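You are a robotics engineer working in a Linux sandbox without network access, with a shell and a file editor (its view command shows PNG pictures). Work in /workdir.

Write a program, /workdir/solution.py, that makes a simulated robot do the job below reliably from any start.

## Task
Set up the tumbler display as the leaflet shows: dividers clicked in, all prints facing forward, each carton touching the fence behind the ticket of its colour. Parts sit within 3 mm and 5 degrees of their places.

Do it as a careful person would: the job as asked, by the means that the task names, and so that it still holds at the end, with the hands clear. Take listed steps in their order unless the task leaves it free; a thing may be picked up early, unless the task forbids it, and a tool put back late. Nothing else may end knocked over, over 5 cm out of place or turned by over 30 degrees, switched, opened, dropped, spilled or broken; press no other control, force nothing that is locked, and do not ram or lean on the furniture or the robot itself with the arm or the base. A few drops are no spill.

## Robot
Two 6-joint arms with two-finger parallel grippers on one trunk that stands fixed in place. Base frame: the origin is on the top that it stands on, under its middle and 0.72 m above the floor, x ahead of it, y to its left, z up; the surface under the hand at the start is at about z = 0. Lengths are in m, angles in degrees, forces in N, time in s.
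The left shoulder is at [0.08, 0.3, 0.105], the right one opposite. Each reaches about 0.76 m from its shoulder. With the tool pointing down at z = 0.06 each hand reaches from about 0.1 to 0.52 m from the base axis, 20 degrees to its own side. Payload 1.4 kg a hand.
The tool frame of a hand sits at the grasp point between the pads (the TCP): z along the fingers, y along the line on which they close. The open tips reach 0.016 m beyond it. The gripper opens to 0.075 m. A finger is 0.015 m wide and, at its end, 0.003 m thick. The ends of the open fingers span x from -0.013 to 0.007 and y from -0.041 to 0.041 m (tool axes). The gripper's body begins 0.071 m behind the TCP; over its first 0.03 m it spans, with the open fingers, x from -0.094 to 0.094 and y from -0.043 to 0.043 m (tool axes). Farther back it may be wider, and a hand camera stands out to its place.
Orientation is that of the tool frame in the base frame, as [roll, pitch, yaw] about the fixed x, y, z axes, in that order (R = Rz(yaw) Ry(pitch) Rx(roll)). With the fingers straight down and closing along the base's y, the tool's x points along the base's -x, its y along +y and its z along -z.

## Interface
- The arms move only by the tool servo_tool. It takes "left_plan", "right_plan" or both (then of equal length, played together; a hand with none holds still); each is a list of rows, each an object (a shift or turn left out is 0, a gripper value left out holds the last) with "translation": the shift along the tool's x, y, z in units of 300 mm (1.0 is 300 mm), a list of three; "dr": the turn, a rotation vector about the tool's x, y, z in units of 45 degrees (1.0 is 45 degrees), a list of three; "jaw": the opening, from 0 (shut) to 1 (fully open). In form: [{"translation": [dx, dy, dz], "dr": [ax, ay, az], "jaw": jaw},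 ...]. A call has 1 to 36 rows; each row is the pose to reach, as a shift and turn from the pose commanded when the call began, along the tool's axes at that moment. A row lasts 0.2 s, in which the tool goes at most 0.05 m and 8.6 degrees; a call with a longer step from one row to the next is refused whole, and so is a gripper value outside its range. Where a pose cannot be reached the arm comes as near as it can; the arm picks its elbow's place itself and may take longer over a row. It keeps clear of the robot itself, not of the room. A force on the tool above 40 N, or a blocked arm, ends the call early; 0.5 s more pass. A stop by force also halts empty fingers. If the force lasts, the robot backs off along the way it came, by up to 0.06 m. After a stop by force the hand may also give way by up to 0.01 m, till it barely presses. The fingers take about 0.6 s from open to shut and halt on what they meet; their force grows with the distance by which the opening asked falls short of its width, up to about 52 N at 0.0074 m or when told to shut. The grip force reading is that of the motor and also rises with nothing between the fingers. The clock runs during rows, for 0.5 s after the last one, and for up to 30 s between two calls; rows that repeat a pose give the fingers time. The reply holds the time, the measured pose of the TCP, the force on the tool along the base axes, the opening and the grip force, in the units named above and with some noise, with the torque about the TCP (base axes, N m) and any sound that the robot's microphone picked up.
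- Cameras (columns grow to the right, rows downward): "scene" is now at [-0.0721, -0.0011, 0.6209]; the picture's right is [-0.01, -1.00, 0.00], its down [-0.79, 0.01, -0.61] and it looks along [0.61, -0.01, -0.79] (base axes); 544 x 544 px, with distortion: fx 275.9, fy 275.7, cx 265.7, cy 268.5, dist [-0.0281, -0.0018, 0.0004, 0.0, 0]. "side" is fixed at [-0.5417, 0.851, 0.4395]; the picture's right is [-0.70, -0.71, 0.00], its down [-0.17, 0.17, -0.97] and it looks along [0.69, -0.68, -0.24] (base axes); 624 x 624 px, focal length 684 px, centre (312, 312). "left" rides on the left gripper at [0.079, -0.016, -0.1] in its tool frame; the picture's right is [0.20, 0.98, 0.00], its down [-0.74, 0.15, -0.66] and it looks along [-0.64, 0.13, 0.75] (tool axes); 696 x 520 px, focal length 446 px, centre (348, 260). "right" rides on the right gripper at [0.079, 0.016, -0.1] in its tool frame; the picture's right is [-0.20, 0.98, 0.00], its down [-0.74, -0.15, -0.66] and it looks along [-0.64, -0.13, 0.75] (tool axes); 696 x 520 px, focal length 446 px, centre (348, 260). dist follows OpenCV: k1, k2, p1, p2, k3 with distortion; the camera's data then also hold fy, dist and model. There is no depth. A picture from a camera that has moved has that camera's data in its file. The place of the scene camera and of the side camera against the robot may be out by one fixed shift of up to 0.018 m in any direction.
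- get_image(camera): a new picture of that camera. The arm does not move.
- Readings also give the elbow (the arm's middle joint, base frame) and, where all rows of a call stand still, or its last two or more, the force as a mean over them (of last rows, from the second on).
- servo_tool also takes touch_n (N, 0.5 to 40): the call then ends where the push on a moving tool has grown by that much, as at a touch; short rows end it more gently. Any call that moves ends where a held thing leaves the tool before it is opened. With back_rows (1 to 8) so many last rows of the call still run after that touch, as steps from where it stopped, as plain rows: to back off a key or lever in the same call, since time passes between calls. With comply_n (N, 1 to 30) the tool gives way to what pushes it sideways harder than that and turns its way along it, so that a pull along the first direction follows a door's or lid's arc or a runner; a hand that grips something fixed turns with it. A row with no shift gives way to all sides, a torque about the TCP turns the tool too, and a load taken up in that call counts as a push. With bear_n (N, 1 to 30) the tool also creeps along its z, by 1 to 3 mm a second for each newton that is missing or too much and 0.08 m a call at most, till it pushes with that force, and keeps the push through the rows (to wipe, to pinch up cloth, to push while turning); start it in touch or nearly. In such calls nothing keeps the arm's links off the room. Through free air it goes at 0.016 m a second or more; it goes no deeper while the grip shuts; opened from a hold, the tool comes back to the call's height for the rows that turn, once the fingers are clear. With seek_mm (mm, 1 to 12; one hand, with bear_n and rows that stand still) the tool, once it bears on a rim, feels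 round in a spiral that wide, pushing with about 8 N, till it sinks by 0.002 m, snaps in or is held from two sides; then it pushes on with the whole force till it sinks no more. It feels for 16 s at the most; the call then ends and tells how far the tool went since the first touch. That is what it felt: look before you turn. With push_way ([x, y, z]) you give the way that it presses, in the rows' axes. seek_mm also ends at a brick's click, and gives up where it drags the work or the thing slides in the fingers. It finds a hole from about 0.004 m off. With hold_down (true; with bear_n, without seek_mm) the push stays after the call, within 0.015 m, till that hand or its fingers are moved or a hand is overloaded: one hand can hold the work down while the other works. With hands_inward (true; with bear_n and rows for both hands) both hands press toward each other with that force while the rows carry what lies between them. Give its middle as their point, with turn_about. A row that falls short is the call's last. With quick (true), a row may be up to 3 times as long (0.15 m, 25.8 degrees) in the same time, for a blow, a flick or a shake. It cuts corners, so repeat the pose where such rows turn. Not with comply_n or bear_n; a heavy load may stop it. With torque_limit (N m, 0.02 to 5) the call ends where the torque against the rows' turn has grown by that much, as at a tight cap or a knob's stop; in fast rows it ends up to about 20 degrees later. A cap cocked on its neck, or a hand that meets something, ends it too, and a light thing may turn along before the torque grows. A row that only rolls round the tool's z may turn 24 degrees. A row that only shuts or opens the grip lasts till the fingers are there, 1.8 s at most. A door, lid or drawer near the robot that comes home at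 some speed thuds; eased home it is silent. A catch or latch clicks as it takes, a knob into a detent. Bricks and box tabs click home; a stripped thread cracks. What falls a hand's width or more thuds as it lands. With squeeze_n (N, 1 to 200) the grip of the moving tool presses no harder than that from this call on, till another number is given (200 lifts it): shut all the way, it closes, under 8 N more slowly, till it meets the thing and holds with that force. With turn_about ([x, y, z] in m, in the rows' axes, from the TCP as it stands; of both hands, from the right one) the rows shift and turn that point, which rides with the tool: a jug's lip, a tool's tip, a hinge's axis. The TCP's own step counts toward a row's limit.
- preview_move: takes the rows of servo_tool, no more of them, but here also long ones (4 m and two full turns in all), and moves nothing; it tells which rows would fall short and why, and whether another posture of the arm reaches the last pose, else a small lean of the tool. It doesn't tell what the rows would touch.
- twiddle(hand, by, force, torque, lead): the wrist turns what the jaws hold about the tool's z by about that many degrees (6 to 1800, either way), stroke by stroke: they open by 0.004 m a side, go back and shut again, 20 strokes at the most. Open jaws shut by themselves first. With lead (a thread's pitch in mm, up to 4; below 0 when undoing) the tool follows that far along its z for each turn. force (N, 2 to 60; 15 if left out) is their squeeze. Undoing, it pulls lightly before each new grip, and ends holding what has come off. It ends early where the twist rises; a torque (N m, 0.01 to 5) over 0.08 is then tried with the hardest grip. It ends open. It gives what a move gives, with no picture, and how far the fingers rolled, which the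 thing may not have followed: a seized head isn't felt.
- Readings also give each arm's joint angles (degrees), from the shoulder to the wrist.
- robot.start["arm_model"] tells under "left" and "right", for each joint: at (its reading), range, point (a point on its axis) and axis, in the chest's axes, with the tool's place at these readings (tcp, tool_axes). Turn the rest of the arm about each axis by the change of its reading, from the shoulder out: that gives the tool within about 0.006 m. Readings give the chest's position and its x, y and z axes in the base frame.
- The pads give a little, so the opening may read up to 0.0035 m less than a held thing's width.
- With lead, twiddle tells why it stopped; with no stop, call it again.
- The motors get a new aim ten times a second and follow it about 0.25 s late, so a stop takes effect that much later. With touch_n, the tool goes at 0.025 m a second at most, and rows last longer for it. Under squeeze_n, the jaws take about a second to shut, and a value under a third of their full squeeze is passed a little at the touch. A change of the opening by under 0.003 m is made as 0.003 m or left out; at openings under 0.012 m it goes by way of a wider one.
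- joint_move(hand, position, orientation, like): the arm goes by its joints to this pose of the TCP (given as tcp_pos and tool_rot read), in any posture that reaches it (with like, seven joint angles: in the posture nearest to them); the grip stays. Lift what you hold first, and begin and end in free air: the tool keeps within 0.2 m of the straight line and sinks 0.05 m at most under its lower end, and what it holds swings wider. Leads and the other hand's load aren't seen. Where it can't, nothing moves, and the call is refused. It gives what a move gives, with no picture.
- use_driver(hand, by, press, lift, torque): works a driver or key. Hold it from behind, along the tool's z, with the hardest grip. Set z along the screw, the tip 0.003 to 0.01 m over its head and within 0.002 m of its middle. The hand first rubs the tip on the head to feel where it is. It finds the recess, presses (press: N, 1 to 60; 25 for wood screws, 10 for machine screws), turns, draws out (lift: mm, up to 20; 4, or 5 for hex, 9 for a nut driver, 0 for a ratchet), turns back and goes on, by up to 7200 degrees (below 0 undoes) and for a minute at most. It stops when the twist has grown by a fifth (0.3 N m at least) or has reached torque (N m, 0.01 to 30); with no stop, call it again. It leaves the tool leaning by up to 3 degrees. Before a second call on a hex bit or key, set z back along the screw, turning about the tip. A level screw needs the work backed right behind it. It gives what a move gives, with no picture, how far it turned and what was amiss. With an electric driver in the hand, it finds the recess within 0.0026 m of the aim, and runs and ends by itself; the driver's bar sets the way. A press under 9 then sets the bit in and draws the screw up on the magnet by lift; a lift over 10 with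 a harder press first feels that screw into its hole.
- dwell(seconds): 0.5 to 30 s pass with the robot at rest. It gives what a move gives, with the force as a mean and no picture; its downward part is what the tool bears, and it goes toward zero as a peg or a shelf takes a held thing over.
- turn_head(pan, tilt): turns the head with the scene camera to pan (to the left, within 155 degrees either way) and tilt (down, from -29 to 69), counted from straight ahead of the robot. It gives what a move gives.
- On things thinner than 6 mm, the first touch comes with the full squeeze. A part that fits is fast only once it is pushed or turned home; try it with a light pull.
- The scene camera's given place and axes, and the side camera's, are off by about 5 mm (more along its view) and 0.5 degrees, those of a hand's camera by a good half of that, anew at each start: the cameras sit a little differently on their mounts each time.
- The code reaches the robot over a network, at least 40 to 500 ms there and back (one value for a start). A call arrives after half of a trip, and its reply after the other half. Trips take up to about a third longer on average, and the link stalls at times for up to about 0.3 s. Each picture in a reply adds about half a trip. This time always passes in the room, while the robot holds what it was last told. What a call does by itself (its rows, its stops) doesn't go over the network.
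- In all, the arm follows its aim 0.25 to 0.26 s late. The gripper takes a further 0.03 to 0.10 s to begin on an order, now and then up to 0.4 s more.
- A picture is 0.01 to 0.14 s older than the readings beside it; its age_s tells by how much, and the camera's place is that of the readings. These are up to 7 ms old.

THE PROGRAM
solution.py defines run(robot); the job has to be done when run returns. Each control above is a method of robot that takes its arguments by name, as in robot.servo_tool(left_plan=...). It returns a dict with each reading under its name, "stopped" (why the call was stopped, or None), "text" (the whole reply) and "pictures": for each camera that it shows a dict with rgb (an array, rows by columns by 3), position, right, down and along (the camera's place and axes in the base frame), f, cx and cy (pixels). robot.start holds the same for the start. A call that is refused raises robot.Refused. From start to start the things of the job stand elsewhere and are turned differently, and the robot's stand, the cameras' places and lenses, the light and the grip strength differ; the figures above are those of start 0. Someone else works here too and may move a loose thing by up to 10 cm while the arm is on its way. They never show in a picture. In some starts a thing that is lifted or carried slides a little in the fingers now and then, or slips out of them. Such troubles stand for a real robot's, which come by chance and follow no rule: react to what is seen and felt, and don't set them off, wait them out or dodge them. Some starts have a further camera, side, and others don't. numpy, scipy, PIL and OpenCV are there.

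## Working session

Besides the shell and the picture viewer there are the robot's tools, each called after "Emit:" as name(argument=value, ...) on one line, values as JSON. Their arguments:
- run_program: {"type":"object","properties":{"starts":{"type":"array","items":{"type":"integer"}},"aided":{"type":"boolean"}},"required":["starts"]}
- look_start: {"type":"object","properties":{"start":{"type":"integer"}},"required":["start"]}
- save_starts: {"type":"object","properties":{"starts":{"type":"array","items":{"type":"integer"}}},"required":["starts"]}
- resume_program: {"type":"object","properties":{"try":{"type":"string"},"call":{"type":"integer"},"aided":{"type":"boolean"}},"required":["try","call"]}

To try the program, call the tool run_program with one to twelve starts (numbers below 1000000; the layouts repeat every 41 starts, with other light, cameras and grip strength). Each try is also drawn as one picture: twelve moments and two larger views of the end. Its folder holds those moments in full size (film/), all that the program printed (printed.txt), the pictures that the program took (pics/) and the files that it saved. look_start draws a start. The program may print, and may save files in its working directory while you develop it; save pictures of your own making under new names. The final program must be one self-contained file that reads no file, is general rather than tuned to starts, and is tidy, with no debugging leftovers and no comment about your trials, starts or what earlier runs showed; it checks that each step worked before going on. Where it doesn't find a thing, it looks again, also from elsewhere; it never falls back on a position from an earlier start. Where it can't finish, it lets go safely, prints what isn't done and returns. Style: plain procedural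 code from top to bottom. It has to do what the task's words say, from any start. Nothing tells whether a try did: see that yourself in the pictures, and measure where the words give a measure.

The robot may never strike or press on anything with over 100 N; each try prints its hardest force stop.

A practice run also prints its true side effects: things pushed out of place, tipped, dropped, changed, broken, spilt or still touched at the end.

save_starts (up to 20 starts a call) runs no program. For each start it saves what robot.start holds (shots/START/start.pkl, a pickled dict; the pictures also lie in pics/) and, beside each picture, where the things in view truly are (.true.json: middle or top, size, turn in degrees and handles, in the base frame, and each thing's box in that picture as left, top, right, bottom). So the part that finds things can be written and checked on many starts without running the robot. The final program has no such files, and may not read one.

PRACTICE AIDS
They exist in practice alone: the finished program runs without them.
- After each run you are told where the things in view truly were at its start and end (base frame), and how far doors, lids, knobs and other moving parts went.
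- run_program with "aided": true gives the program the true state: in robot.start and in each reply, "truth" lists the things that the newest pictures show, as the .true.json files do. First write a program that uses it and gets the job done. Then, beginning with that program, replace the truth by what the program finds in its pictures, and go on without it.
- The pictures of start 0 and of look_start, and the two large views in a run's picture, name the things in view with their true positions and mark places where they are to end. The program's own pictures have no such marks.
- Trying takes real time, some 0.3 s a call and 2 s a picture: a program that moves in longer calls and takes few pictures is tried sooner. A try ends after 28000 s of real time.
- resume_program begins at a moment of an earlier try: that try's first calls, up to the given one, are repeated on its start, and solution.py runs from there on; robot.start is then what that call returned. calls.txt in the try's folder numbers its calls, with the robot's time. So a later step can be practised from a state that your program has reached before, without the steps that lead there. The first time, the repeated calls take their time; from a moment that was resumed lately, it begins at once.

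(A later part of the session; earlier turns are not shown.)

```bash
cd /workdir; wc -l src/*
```

```text
   185 src/a_geometry.py
    87 src/b_shapes.py
   183 src/c_vision.py
   161 src/d_belief.py
   244 src/e_motion.py
    81 src/f_looking.py
   160 src/f_search.py
   138 src/g_grasps.py
   333 src/h_parts.py
   108 src/i_cartons.py
   179 src/j_deck.py
   142 src/l_survey.py
   162 src/m_steps.py
    32 src/z_run.py
  2195 total
```

```bash
cd /workdir; cat src/h_parts.py
```

```text
# ---------------------------------------------------------------- taking and setting the parts
# The thing 'place' is where the held part is to go: on the deck, or back in its rack.

CARTON_SQUEEZE = 9


def lose(name):
    THINGS[name]['lost'] = True
    raise Trouble(f'the {name} is not where it was')


def upright(name):
    """A thing's pose, but for the lean of a small plate in its slot: closing fingers take that out."""
    T = pose_of(name)
    return T if THINGS[name]['kind'] == 'header' else place(*T[:2, 3], yaw_of(T), T[2, 3])


def close_on(hand, name, chosen, thickness):
    """Comes up to a thing, looking as it goes, and grips it with the chosen grasp. Gives that grasp's pose."""
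    kind, base = THINGS[name]['kind'], THINGS[name]['on']
    grasp, _, away = (part[chosen] for part in GRASPS[kind])
    approach(hand, upright(name) @ grasp @ away, name, HANDLING[kind]['opening'])
    doubt(name, IN_SLOT if base else ON_TABLE)
    for ahead in (0.5, 0):
        if name not in look([hand], *[base] * bool(base), name):
            lose(name)
        ARMS[hand]['away'] = shift(*away[:3, 3] * (1 - ahead))
        if glide(hand, [upright(name) @ grasp @ shift(*away[:3, 3] * k) for k in (ahead + 0.4, ahead)]):
            raise Trouble(f'the hand met something on its way to the {name}')
    stop = grip(hand, 0, CARTON_SQUEEZE if kind == 'carton' else 200)
    DEV.say('  gripped', ARMS[hand]['width'], f(inv(pose_of(name) @ grasp) @ pose_of(hand)))  #D
    if stop or not max(EMPTY, thickness - 0.0035) < ARMS[hand]['width'] < thickness + 0.002:
        grip(hand, HANDLING[kind]['opening'])
        lose(name)
    return grasp


def let_go(hand, opening):
    """Opens the fingers and draws the hand back the way it came."""
    grip(hand, opening)
    away, ARMS[hand]['away'] = ARMS[hand]['away'], None
    glide(hand, [pose_of(hand) @ away])


def in_lane(name):
    """Tells whether this is a carton that is down in its lane."""
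    if name not in CARTONS:
        return False
    miss = twist(inv(pose_of('deck') @ homes('carton', LANES[THINGS[name]['colour']])[0]) @ pose_of(name))
    return (np.abs(miss) < (0.01, 0.05, 0.03, 0.25, 0.25, 0.25)).all()


def take(hand, name, chosen):
    """Takes a part with this grasp and lifts it out."""
    kind = THINGS[name]['kind']
    THINGS[name]['tried'][HANDS.index(hand), 0, chosen] += 0.15 * (kind != 'carton')
    grasp = close_on(hand, name, chosen, SIZE[kind][1] * MM)
    start = upright(name)
    lift = 0.006 if in_lane(name) else HANDLING[kind]['lift'] + (THINGS[name]['on'] == 'deck') * 0.02
    x, _, z, _, pitch, _ = twist(inv(grasp) @ inv(start) @ pose_of(hand))
    held = grasp @ shift(x, 0, z) @ turn(1, pitch)
    set_thing(name, hand, inv(held), [0] * 6, retries=0)
    if glide(hand, [start @ shift(z=lift) @ held]):
        raise Trouble(f'the {name} did not come out')
    slid(name, (2.5, 0.3, 2.5, 0.5, 2, 0.5))
    look([hand], name)


def tool_for(name, T):
    """The tool's pose with a held part at the pose T against its place."""
    return pose_of('place') @ T @ inv(THINGS[name]['at'])


def put(hand, name, stages, end=0, step=0.003):
    """Takes a held part through stages against its place: a pose each, and the force (N)
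    with which the middle or an end of its foot is to push there."""
    foot, stages = pose_of('place') @ shift(end * HANDLING[THINGS[name]['kind']]['foot'] / 2), stages[:1] + stages
    stop = glide(hand, [tool_for(name, T) for T, _ in stages], step, [push(force, foot) for _, force in stages], angle=1.2)
    if stop:
        raise Trouble(f'with the {name}: {stop}')


def offset(name, end=0):
    """Where the middle or an end of a part's foot is against its place, and how it is turned."""
    corner = shift(end * HANDLING[THINGS[name]['kind']]['foot'] / 2)
    return twist(inv(pose_of('place') @ corner) @ pose_of(name) @ corner)


def measure(eyes, name, end=0):
    """Looks at a part and at what it is to go into, and gives its offset."""
    base = THINGS['place']['on']
    if THINGS[name]['on'] in HANDS:
        slid(name, IN_HAND)
    found = look(eyes, base, name)
    for thing in (base, name):
        if thing not in found and thing not in look({*eyes, 'scene'}, thing):
            lose(thing)
    DEV.say('  offset', f(offset(name, end)), 'sd', f(np.sqrt(np.diag(doubt_between(name, base, pose_of(name))))), [ARMS[h]['force'] for h in HANDS if riders_of(h)])  #D
    DEV.check(name)  #D
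    return offset(name, end)


def observe(hand, name):
    """Brings the other hand to where it sees a held part at its place. Gives the cameras to look with."""
    watching = watch(other(hand), name, THINGS['place']['on'])
    return [other(hand)] * watching + [hand] + ['scene'] * (name == 'header' or not watching)


def feel(hand, name, end, pose_for, at, way, mark, most, load=0.0, peck=0.0):
    """Slides a corner of a held part from a point along a way, bearing down with a load (N), until it has passed
    a mark on that way or holds against the most push. Gives where it got to, and whether it was held. With a
    peck (N) the corner is pressed down wherever it catches, and counts as held only if it then sinks."""
    way, force = np.array(way), 0.0
    if peck:
        put(hand, name, [(pose_for(at), (0, 0, -peck))], end)
    start = now = offset(name, end)[:3]
    for _ in range(36):
        here = at + way * ((now - at) @ way)
        put(hand, name, [(pose_for(here + 0.0015 * way), force * way - (0, 0, load))], end)
        before, now = now, offset(name, end)[:3]
        gone = (now - before) @ way
        DEV.trail.append(np.r_[now / MM, force])  #D
        if peck and (now[2] < max(start[2], before[2] - 0.0006) or force > 1.2):
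            here = at + way * ((now - at) @ way - 0.0005 * force)
            put(hand, name, [(pose_for(here), -0.4 * way - (0, 0, peck))], end)
            DEV.trail.append(np.r_[offset(name, end)[:3] / MM, -peck])  #D
            if offset(name, end)[2] < start[2] - 0.0017:
                DEV.felt(way, start, True)  #D
                return offset(name, end)[:3], True
        force = max(0.0, force + 0.5 * (gone < 0.0007) - 0.4 * (gone > 0.0025))
        if force > most or now @ way > mark:
            break
    DEV.felt(way, start, force > most and not peck)  #D
    return now, force > most and not peck


def bearable(name, end):
    """The pushes (N) along a held plate and down that a corner of its foot takes without its turning in the fingers."""
    x, _, z = inv(THINGS[name]['at'])[:3, 3]
    return np.clip(0.22 / z, 1.4, 2.4), np.clip(0.25 / abs(end * HANDLING[THINGS[name]['kind']]['foot'] / 2 - x), 2, 3.5)


def find_slot(hand, name):
    """Lowers one corner of a held plate beside its slot, and feels for the slot and then for its end.
    The place is moved to where it was felt. Gives that end and the side that the plate leans to."""
    kind, goal, rim = THINGS[name]['kind'], THINGS['place']['at'], THINGS['place']['depth']
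    ways = [(end, side) for end in (-1, 1) for side in (-1, 1) if kind != 'ticket' or side < 0]
    q = ik(hand, np.array([[tool_for(name, entering(kind, *way, (0, 0, z))) for way in ways] for z in (rim + 0.02, rim - 0.005)]))
    room = np.minimum(clearance(hand, q, hand_balls(hand, 0.004), obstacles()) / MM, slack(q)).min(0)
    liking = [2 * bearable(name, end)[1] + 2 * end * goal[1, 0] - 3 * side * goal[1, 1] * (kind == 'fence') for end, side in ways]
    end, side = ways[(np.minimum(room, 12) + liking - 20 * (room < 0)).argmax()]
    DEV.say('  ways', g(room), end, side, g(bearable(name, end)))  #D
    pose_for, inset = partial(entering, kind, end, side), 0.005 - 0.002 * (end * goal[1, 0] < -0.5)
    along, down = bearable(name, end)
    approach(hand, tool_for(name, pose_for((-end * inset, -side * 0.003, rim + 0.03))), 'place')
    eyes = observe(hand, name)
    for back in (0.0035, 0.005, 0.0025, 0.0065):
        measure(eyes, name, end)
        at = np.array([-end * inset, -side * back, rim + 0.007])
        glide(hand, [tool_for(name, pose_for(at + (0, 0, z))) for z in (0.006, 0.003)], 0.005)
        measure(eyes, name, end)
        settle(hand, tool_for(name, pose_for(at)), (pose_of('place') @ shift(end * HANDLING[kind]['foot'] / 2))[:3, 3] + (0, 0, at[2]))
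        top, rests = feel(hand, name, end, pose_for, at, (0, 0, -1), 0.006 - rim, 1.4)
        at[2] = top[2] - 0.001
        now, sunk = feel(hand, name, end, pose_for, at, (0, side, 0), 0.005, 3.4, 1.3, down) if rests else (top, False)
        if sunk and abs(now[1]) < 0.0045:
            at[1:] = now[1], top[2] - HANDLING[kind]['deep']
            now, stops = feel(hand, name, end, pose_for, at, (end, 0, 0), 0.009, along, 0.8)
            put(hand, name, [(pose_for((now[0], *at[1:])), (0, 0, -1.5))], end)
            now = offset(name, end)[:3]
            DEV.say('  felt', f(now - (0, 0, rim)), 'top', f(top - (0, 0, rim)), stops)  #D
            if stops and now[2] < top[2] - 0.0012:
                THINGS['place']['at'] = goal @ shift(end * max(end * now[0] - 0.0008, -0.0025), now[1], top[2] - rim)
                return end, side
        glide(hand, [shift(z=rim + 0.014 - offset(name, end)[2]) @ pose_of(hand)], 0.005)
    raise Trouble(f'the {name} does not find its slot')


def check_seat(name):
    """Takes a close look at a part that was set in, and a second one if it seems off. Tells whether it sits right."""
    kind, thing, looks = THINGS[name]['kind'], THINGS[name], 0
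    facing = ANYHOW if kind == 'carton' else FACE_ON
    set_thing('place', thing['on'], thing['home'], [0] * 6)
    thing['at'] = thing['home']
    for hand in best_eyes(name, facing) * 2:
        set_thing(name, thing['on'], thing['home'], (3, 7, 0.5, 0.5, 0.5, 3) if kind == 'carton' else (1, 0.7, 3, 3.5, 1.5, 0.4))
        if inspect(name, [hand], facing):
            DEV.say('  seat', name, f(offset(name)))  #D
            DEV.check(name)  #D
            right = (np.abs(offset(name)) <= np.array(HANDLING[kind]['within']) * np.repeat([MM, DEG], 3)).all()
            looks += 1
            if right or looks == 2:
                return right
    return False if looks else lose(name)


def release(hand, name):
    """Lets a part go in its place and checks that it sits there."""
    set_thing(name, THINGS['place']['on'], THINGS[name]['home'], IN_SLOT)
    let_go(hand, HANDLING[THINGS[name]['kind']]['loose'])
    if not check_seat(name):
        raise Trouble(f'the {name} does not sit right')


def insert(hand, name):
    """Sets a held plate into its slot and presses it home; a divider must click."""
    kind, rim = THINGS[name]['kind'], THINGS['place']['depth']
    ARMS[hand]['heard'] = ''
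    end, side = find_slot(hand, name)
    force = (end * 0.8 * bearable(name, end)[0], 0, -1.5)
    put(hand, name, [(entering(kind, end, side, (end * 0.001, 0, rim - deep), tilt, lean), force)
                     for deep, tilt, lean in ((0.006, 1, 1), (0.006, 1, 0), (0.008, 0, 0))] + [(np.eye(4), (0, 0, -2))], end)
    DEV.say('  level', f(offset(name)))  #D
    if max(offset(name, end)[2] for end in (-1, 1)) > rim - 0.001:
        raise Trouble(f'the {name} sticks on the rim of its slot')
    clicks, before = kind == 'divider' and THINGS['place']['on'] == 'deck', 2
    for force in (12, 18, 24, 30, 35) if clicks else (4, 7, 11):
        put(hand, name, [(np.eye(4), (0, 0, -before)), (np.eye(4), (0, 0, -force))])
        DEV.say('  press', force, f(offset(name)), ARMS[hand]['force'], [x for x in ARMS[hand]['heard'].splitlines() if 'heard' in x])  #D
        before, home = force, 'snap' in ARMS[hand]['heard'] if clicks else offset(name)[2] < 0.001
        if home:
            break
    put(hand, name, [(np.eye(4), (0, 0, -force)) for force in (before, 1, 0)], step=0.006)
    if not home and (clicks or offset(name)[2] > rim / 2):
        raise Trouble(f'the {name} does not go home')
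    release(hand, name)


def top_of(hand, name):
    """How far forward the top of a seated plate leans in the play of its slot, as a hand's camera sees it;
    NaN if it doesn't."""
    thing = THINGS[name]
    set_thing(name, thing['on'], thing['home'], (0.7, 0.4, 0.4, 4.2, 0.3, 0.3))
    found = name in look([hand], thing['on'], name)
    top = inv(thing['home']) @ thing['at'] @ shift(z=SIZE[thing['kind']][2] * MM)
    DEV.say('  lean', name, found, g(-top[1, 3] / MM), ARMS[hand]['width'])  #D
    DEV.check(name)  #D
    return -top[1, 3] if found else np.nan


def leans(name):
    """Looks along a seated plate from two places. Tells whether it leans by nearly all of its play; for the fence,
    which the cartons back, only forward counts."""
    tops = []
    for hand in np.repeat(best_eyes(name, EDGE_ON), 2):
        if len(tops) < 2:
            park(other(hand))
            top = top_of(hand, name) if watch(hand, name, THINGS[name]['on'], facing=EDGE_ON) else np.nan
            tops += [] if np.isnan(top) else [top]
    top = sum(tops) / max(1, len(tops))
    return top > 0.0014 if name == 'fence' else abs(top) > 0.002


def tip_ticket(hand, name, guide):
    """Rocks a ticket between the opened fingers, so that it drops home, and leans it back as far as it goes.
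    Then the hand stands still and the fingers close by small steps, until the ticket is just past upright.
    That draws its foot to the middle of the slot, where it can't lean far to either side."""
    ARMS[hand]['away'] = inv(guide) @ shift(z=0.03) @ guide
    swinging = shift(z=-0.096 - carry(guide, spots((-13, 7), [0], [16]))[:, 2].min()) @ guide
    for _ in range(5):
        for opening, y in ((0.013, 2.5), (0.013, -2.5), (0.013, 7), (0.013, 2.5), (0.024, -3.5)):
            if abs(ARMS[hand]['width'] - opening) > 0.002:
                grip(hand, opening)
            glide(hand, [pose_of('place') @ shift(z=0.125) @ turn(0, y / 96) @ swinging], 0.002)
        start = top_of(hand, name)
        for opening in np.arange(23, 5, -1) * MM:
            grip(hand, opening + 0.0042)
            grip(hand, opening)
            if top_of(hand, name) - start > 0.0037:
                break
        grip(hand, max(0.02, opening + 0.0042))
        if 0.0035 < top_of(hand, name) - start < 0.0049:
            break
    let_go(hand, ARMS[hand]['width'])


def nudge_plate(name):
    """Brings a hand to a plate that leans, and stands it up: a ticket between the opened fingers, the fence
    with the shut ones from the front, each time a little farther. Tells whether a hand gets there."""
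    thing = THINGS[name]
    guides, dislike, opening = NUDGES[thing['kind']]
    tools = pose_of('place') @ guides
    eases = np.array([ease(hand, np.stack([tools, shift(z=0.03) @ tools]), opening, obstacles(name)) for hand in HANDS])
    if eases.max() <= 0:
        return False
    liking = eases - 0.5 * dislike + RANDOM.uniform(0, 0.15, eases.shape) - 0.2 * np.c_[[parked(hand) for hand in HANDS]]
    k, chosen = np.unravel_index(np.where(eases > 0, liking, -9).argmax(), eases.shape)
    hand, guide = HANDS[k], guides[chosen]
    DEV.say('NUDGE', name, hand, f(guide), eases.max())  #D
    park(other(hand))
    approach(hand, pose_of('place') @ shift(z=0.03) @ guide, name, opening)
    ARMS[hand]['away'] = inv(guide) @ shift(0, -0.012 * (name == 'fence'), 0.03) @ guide
    advance = [(0, 0.0055 + 0.0015 * thing['nudges'], 0)] * (name == 'fence')
    for at in [(0, 0, 0.016), (0, 0, 0)] + advance:
        look([hand], thing['on'], name)
        goal = pose_of('place') @ shift(*at) @ guide
        settle(hand, goal, (goal @ shift(z=0.016))[:3, 3])
    thing['nudges'] += 1
    if name == 'fence':
        DEV.check(name)  #D
        let_go(hand, 0)
    else:
        tip_ticket(hand, name, guide)
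    return True


def straighten(name):
    """Nudges a seated plate for as long as it leans in its slot, three times at the most. The fence is nudged once
    in any case, for the cartons leave it leaning forward."""
    thing = THINGS[name]
    while not check_seat(name) or name == 'fence' and not thing['nudges'] or leans(name):
        if thing['nudges'] >= 3 or not nudge_plate(name):
            print(f'The {name} may lean in its slot.')
            return


def insert_ticket(hand, name):
    """Puts a ticket's foot into its slot, then stands it up with the opened fingers, so that it drops home."""
    rim = THINGS['place']['depth']
    end, side = find_slot(hand, name)
    put(hand, name, [(entering('ticket', end, side, (end * 0.001, 0, rim - 0.004), tilt), (end * 1.5, 0, -1.5))
                     for tilt in (1, 0, 0)], end)
    DEV.say('  level', f(offset(name)))  #D
    if max(offset(name, end)[2] for end in (-1, 1)) > rim - 0.0008:
        raise Trouble(f'the {name} sticks on the rim of its slot')
    put(hand, name, [(inv(pose_of('place')) @ pose_of(name), (0, 0, 0))])
    guide = TICKET_GUIDE @ inv(THINGS[name]['at'])
    set_thing(name, THINGS['place']['on'], THINGS[name]['home'], IN_SLOT)
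    grip(hand, 0.008)
    tip_ticket(hand, name, guide)
    if not check_seat(name):
        straighten(name)
```

```bash
cd /workdir; cat src/i_cartons.py src/m_steps.py src/z_run.py
```

```text
# ---------------------------------------------------------------- the cartons


def free_places(name):
    """Poses for a carton on the bare table, clear of all else."""
    places = place(RANDOM.uniform(0.15, 0.48, 3000), RANDOM.uniform(-0.6, 0.6, 3000), RANDOM.uniform(-np.pi, np.pi, 3000))
    places = places[gap(carry(places, spots([0], [0], (10, 120))), 0.04, obstacles(name)[1:]) > 0.035]
    view, round_it = take_view('scene'), carry(places, spots((-55, 0, 55), (-55, 0, 55), [1]))
    seen = visible(view, round_it.reshape(-1, 3)).reshape(-1, 9)
    bare = pixel(painted(view, ['table', 'wood']), project(view, carry(inv(pose_of(view['camera'])), round_it)))
    return places[(seen & ~bare).sum(1) < 2][:250]


def free_spot(name, goal):
    """A pose on the table to which a hand can bring a carton: one from which a hand can take it on to its goal,
    or without a goal, one that is out of the deck's way. Also gives the score of the worse of those grasps."""
    places = free_places(name)
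    first = grasp_scores(name, pose_of(name)[None], places).max((0, 2))
    second = first if goal is None else np.maximum(grasp_scores(name, places, goal[None]).max((0, 2)), -3)
    far = norm(places[:, :2, 3] - pose_of('deck')[:2, 3], axis=1)
    k = (first + second + (8 * np.minimum(far, 0.45) if goal is None else -far)).argmax()
    return places[k], min(first[k], second[k])


def set_down(hand, name, spot):
    """Stands a held carton on a spot of the table."""
    travel(hand, reach(hand, spot @ shift(z=0.035) @ inv(THINGS[name]['at'])))
    slid(name, IN_HAND)
    look([hand, 'scene'], name)
    glide(hand, [spot @ shift(z=z) @ inv(THINGS[name]['at']) for z in (0.03, 0.004, -0.004)], 0.004)
    DEV.say('  set', f(inv(spot) @ pose_of(name)), ARMS[hand]['force'])  #D
    glide(hand, [pose_of(hand)])
    here = pose_of(name)
    set_thing(name, None, place(*here[:2, 3], yaw_of(here)), (4, 4, 0.1, 0, 0, 3))
    let_go(hand, HANDLING['carton']['loose'])
    if not look([hand, 'scene'], name):
        lose(name)


def move_carton(name, spot):
    _, hand, grasp, _ = best_grasp(name, spot[None])
    DEV.say('TURN', name, hand, f(spot))  #D
    park(other(hand))
    take(hand, name, grasp)
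    set_down(hand, name, spot)


def make_room(name, within, aside):
    """Moves the nearest carton that can be moved away from a thing, but for those set aside before.
    Tells whether there was one."""
    far = {carton: norm(pose_of(carton)[:2, 3] - pose_of(name)[:2, 3]) for carton in CARTONS}
    for carton in sorted(CARTONS, key=far.get):
        if THINGS[carton]['on'] is None and 0 < far[carton] < within and carton not in aside:
            spot, score = free_spot(carton, None)
            if score > -1:
                aside.append(carton)
                move_carton(carton, spot)
                return True
    return False


def find_lane(hand, name):
    """Brings a held carton over its lane and lowers it between the dividers, one edge first."""
    pose_for = partial(entering, 'carton', 1, 1)
    approach(hand, tool_for(name, pose_for((0.011, 0.008, 0.075), lean=0)), 'place')
    eyes = observe(hand, name)
    measure(eyes, name)
    if THINGS[name]['votes'].argmax():
        raise Trouble(f'the {name} faces the wrong way')
    for x in (-0.003, -0.006, 0):
        glide(hand, [tool_for(name, pose_for((x, 0.008, z), lean=0)) for z in (0.06, 0.056)], 0.005)
        measure(eyes, name)
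        settle(hand, tool_for(name, pose_for((x, 0.008, 0.052), lean=0)), pose_of('place')[:3, 3] + (0, 0, 0.052))
        put(hand, name, [(pose_for((x, 0.008, z), tilt, 0), (0, 0, 0)) for x, z, tilt in
                         ((x, 0.052, 1), (x, 0.0415, 1), (0.004, 0.0405, 1), (0.004, 0.039, 0), (0.001, 0.035, 0))])
        miss = measure(eyes, name)
        if miss[2] < 0.0415 and abs(miss[4]) < 4 * DEG:
            glide(hand, [tool_for(name, pose_for((0, 0.008, z), 0)) for z in (0.034, 0.007)], 0.005)
            return eyes
    raise Trouble(f'the {name} does not find its lane')


def push_up(hand, name):
    """Feels for the dividers on both sides of a held carton, for the deck under it and then for the fence before it.
    One that is held by its sides would swing in the fingers, so it goes only just as far as the fence."""
    pose_for, at = partial(entering, 'carton', 0, 1, tilt=0), np.array([0, 0.008, 0.007])
    swings = abs(THINGS[name]['at'][1, 0]) > 0.5
    settle(hand, tool_for(name, pose_for(at)), pose_of('place')[:3, 3])
    sides = [feel(hand, name, 0, pose_for, at, (way, 0, 0), 0.008, 1.4)[0][0] + 0.03 * offset(name)[4] for way in (1, -1)]
    DEV.say('  sides', g(np.array(sides) / MM))  #D
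    if 0.004 < sides[0] - sides[1] < 0.0095:
        THINGS['place']['at'] = THINGS['place']['at'] @ shift(np.mean(sides))
    settle(hand, tool_for(name, pose_for(at)), pose_of('place')[:3, 3])
    at[2] = feel(hand, name, 0, pose_for, at, (0, 0, -1), 0.006, 1.4)[0][2] + 0.001
    at[1] = feel(hand, name, 0, pose_for, at, (0, -1, 0), 0.0018 if swings else 0.008, 2)[0][1]
    stages = [(0.001, 1, 0, 0.3), (0.002, 1, 0, 0.7)] if swings else [(0.001, 1, 1, 0.5), (0.002, 0, 0.5, 1), (0.002, 0, 0, 1)]
    put(hand, name, [(pose_for(at - (0, 0, z), lean=lean), (0, -force, -down)) for z, lean, force, down in stages], step=0.002)
    DEV.say('  pushed', f(offset(name)))  #D
    DEV.check(name)  #D


def shelve(hand, name):
    """Stands a held carton in its lane and slides it up to the fence, foot first."""
    measure(observe(hand, name) if in_lane(name) else find_lane(hand, name), name)
    push_up(hand, name)
    release(hand, name)


# ---------------------------------------------------------------- the steps


def held():
    """The hands that hold a part, each with that part."""
    return [(hand, name) for hand in HANDS for name in riders_of(hand)]


def ease_of_held(hand, name, places):
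    """How easily a held part gets to each of these places with the grip that the hand has on it."""
    kind, grasp = THINGS[name]['kind'], (inv(THINGS[name]['at'])[None], 0, ARMS[hand]['away'][None])
    return ease(hand, setting(kind, places[:, None], grasp), HANDLING[kind]['loose'], obstacles(), PRESS.get(kind))[:, 0]


def set_in(hand, name, base, goal, depth):
    set_thing('place', base, goal, [0] * 6, depth=depth)
    THINGS[name].update(home=goal, nudges=0)
    park(other(hand))
    {'carton': shelve, 'ticket': insert_ticket}.get(THINGS[name]['kind'], insert)(hand, name)


def in_rack(hand, name):
    """The rack of a held plate, its place there and the depth of that slot; None if the hand can't bring it there."""
    for rack in [rack for rack, slots in RACKS.items() if name in slots]:
        places = RACKS[rack][name] @ turn(2, [0, np.pi])
        eases = ease_of_held(hand, name, pose_of(rack) @ places)
        if eases.max() > 0:
            return rack, places[eases.argmax()], SHAPES[rack]['blocks'][0][0][2] * MM - places[0, 2, 3]
    return None


def lay_down(hand, name):
    """Puts a held part on a free spot of the table."""
    places = free_places(name)
    set_down(hand, name, places[ease_of_held(hand, name, places).argmax()])


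def put_back(hand, name):
    """Puts a held part back: a plate in its rack if the hand gets there, else on the table."""
    DEV.say('PUT BACK', name)  #D
    if in_rack(hand, name):
        set_in(hand, name, *in_rack(hand, name))
    else:
        lay_down(hand, name)


def fetch(kind, x):
    """Takes a part for a step. A carton that no grasp brings straight to its place is turned on the table first."""
    goals = homes(kind, x)
    for name in parts_for(kind, x) * 3 * (kind == 'carton'):
        if not face_front(name):
            inspect(name, nearer_first(pose_of(name)[:3, 3]), FACE_ON)
    aside = []
    for turns in range(6):
        plans = {name: best_grasp(name, pose_of('deck') @ goals) for name in parts_for(kind, x)}
        name = max(plans, key=lambda name: plans[name][0] + 9 * (THINGS[name]['on'] == 'deck'))
        score, hand, chosen, _ = plans[name]
        if kind != 'carton' or in_lane(name) or score > 0.5 or turns == 5:
            break
        spot, better = free_spot(name, pose_of('deck') @ goals[0])
        if better > score + 0.2:
            move_carton(name, spot)
        elif score > -1 or not make_room(name, 0.16, aside):
            break
    DEV.say('PLAN', name, x, score, hand, f(GRASPS[kind][0][chosen]))  #D
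    if score < -1:
        raise Trouble(f'no hand can bring the {name} to its place')
    park(other(hand))
    take(hand, name, chosen)


def check_table():
    """Looks whether the loose things still stand where they were, and finds them again if they don't."""
    view = take_view('scene')
    for name in ['deck', 'leaflet stand'] + CARTONS:
        if name in THINGS and THINGS[name]['on'] is None and not locate(view, name):
            THINGS[name]['lost'] |= visible(view, carry(pose_of(name), marks_of(name)[0][1])).mean() > 0.5
    survey()


def do_step(steps):
    """Does the first of these steps of the leaflet."""
    kind, x = steps[0]
    goals = homes(kind, x)
    check_table()
    for hand, name in held():
        if kind == 'carton':
            face_front(name)
        THINGS[name]['retries'] += 1
        awkward = THINGS[name]['retries'] > 2 or ease_of_held(hand, name, pose_of('deck') @ goals).max() <= 0
        if name not in parts_for(kind, x) or awkward and (name in CARTONS or in_rack(hand, name)):
            put_back(hand, name)
    for name in parts_for(kind, x):
        if kind == 'ticket' and THINGS[name]['on'] == 'deck':
            straighten(name)
            return THINGS[name].update(done=steps[0])
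    if not held():
        arrange(steps)
        fetch(kind, x)
    hand, name = held()[0]
    set_in(hand, name, 'deck', goals[ease_of_held(hand, name, pose_of('deck') @ goals).argmax()], HANDLING[kind]['depth'])
    THINGS[name].update(done=steps[0], home=goals[0])
    DEV.say('DONE', name, f(offset(name)))  #D


def review(*kinds):
    """Looks over the parts of these kinds, and stands upright what leans. Gives the steps that have to be done again."""
    check_table()
    for kind in kinds:
        names = [name for name, thing in THINGS.items() if thing['kind'] == kind and thing.get('done')]
        for name in names if kind in NUDGES else ():
            straighten(name)
        wrong = [name for name in names if kind not in NUDGES and not check_seat(name)]
        DEV.say('REVIEW', kind, wrong)  #D
        if wrong:
            return [THINGS[name].pop('done') for name in wrong]
    return []


def get_clear(hand):
    """Takes a hand away from where it was working and parks it. It keeps what it holds, but for a carton in its lane."""
    arm = ARMS[hand]
    with suppress(Trouble):
        for name in riders_of(hand):
            rise = 0.018 - pose_of(name)[2, 3] if in_lane(name) else max(0.005, 0.06 - pose_of(name)[2, 3])
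            glide(hand, [shift(z=rise) @ pose_of(hand)])
            if in_lane(name):
                set_thing(name, 'deck', inv(pose_of('deck')) @ pose_of(name), (3, 5, 3, 3, 3, 3))
        if not riders_of(hand) and arm['away'] is not None:
            let_go(hand, min(OPENING, arm['width'] + 0.015))
    with suppress(Trouble):
        park(hand)


def recover():
    """Gets the hands clear after something went wrong, and finds again what is lost."""
    WORLD['unknown'] = []
    for hand in sorted(HANDS, key=lambda hand: ARMS[hand]['away'] is not None):
        get_clear(hand)
    for _, name in held():
        THINGS[name]['lost'] = False
        slid(name, SLID)
    check_table()
    for name in [name for name, thing in THINGS.items() if thing.get('lost') and name not in missing()]:
        doubt(name, (3, 1, 5, 5, 3, 1))
        for hands in (nearer_first(pose_of(name)[:3, 3]), nearer_first(pose_of(name)[:3, 3])[::-1]):
            if THINGS[name]['lost'] and inspect(name, hands):
                THINGS[name]['lost'] = False


def persist(action, *arguments):
    """Does something, and after trouble tries it again."""
    for attempt in range(8):
        try:
            if attempt:
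                recover()
            return action(*arguments)
        except (Trouble, WORLD['robot'].Refused) as trouble:
            print('Trouble:', trouble)
            last = trouble
    raise Trouble(last)

def set_up(steps):
    """Works off the steps. The display is looked over once the cartons are in, and again at the end."""
    for hand in HANDS:
        drive(hand, way_up(hand), 0.025, 7)
        calibrate(hand)
    persist(get_to_know)
    for _ in range(2 * len(STEPS)):
        persist(do_step, steps)
        if steps.pop(0)[0] == 'carton' and steps == STEPS[-3:]:
            steps[:0] = persist(review, 'carton', 'fence')
        if not steps:
            steps[:0] = persist(review, 'carton', 'header', 'fence', 'ticket', 'carton')
        if not steps:
            return
    raise Trouble('parts keep coming out of place')


def run(robot):
    begin(robot)
    steps = list(STEPS)
    try:
        set_up(steps)
        print('The display is set up.')
    except (Trouble, robot.Refused) as trouble:
        left = ', '.join(f'the {kind} at {x} mm' for kind, x in steps)
        print(f'Not done: {left or "the last check"} ({trouble}).')
    for action in (put_back, lay_down):
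        with suppress(Trouble):
            persist(lambda: [action(hand, name) for hand, name in held()])
    for hand in HANDS:
        get_clear(hand)
```

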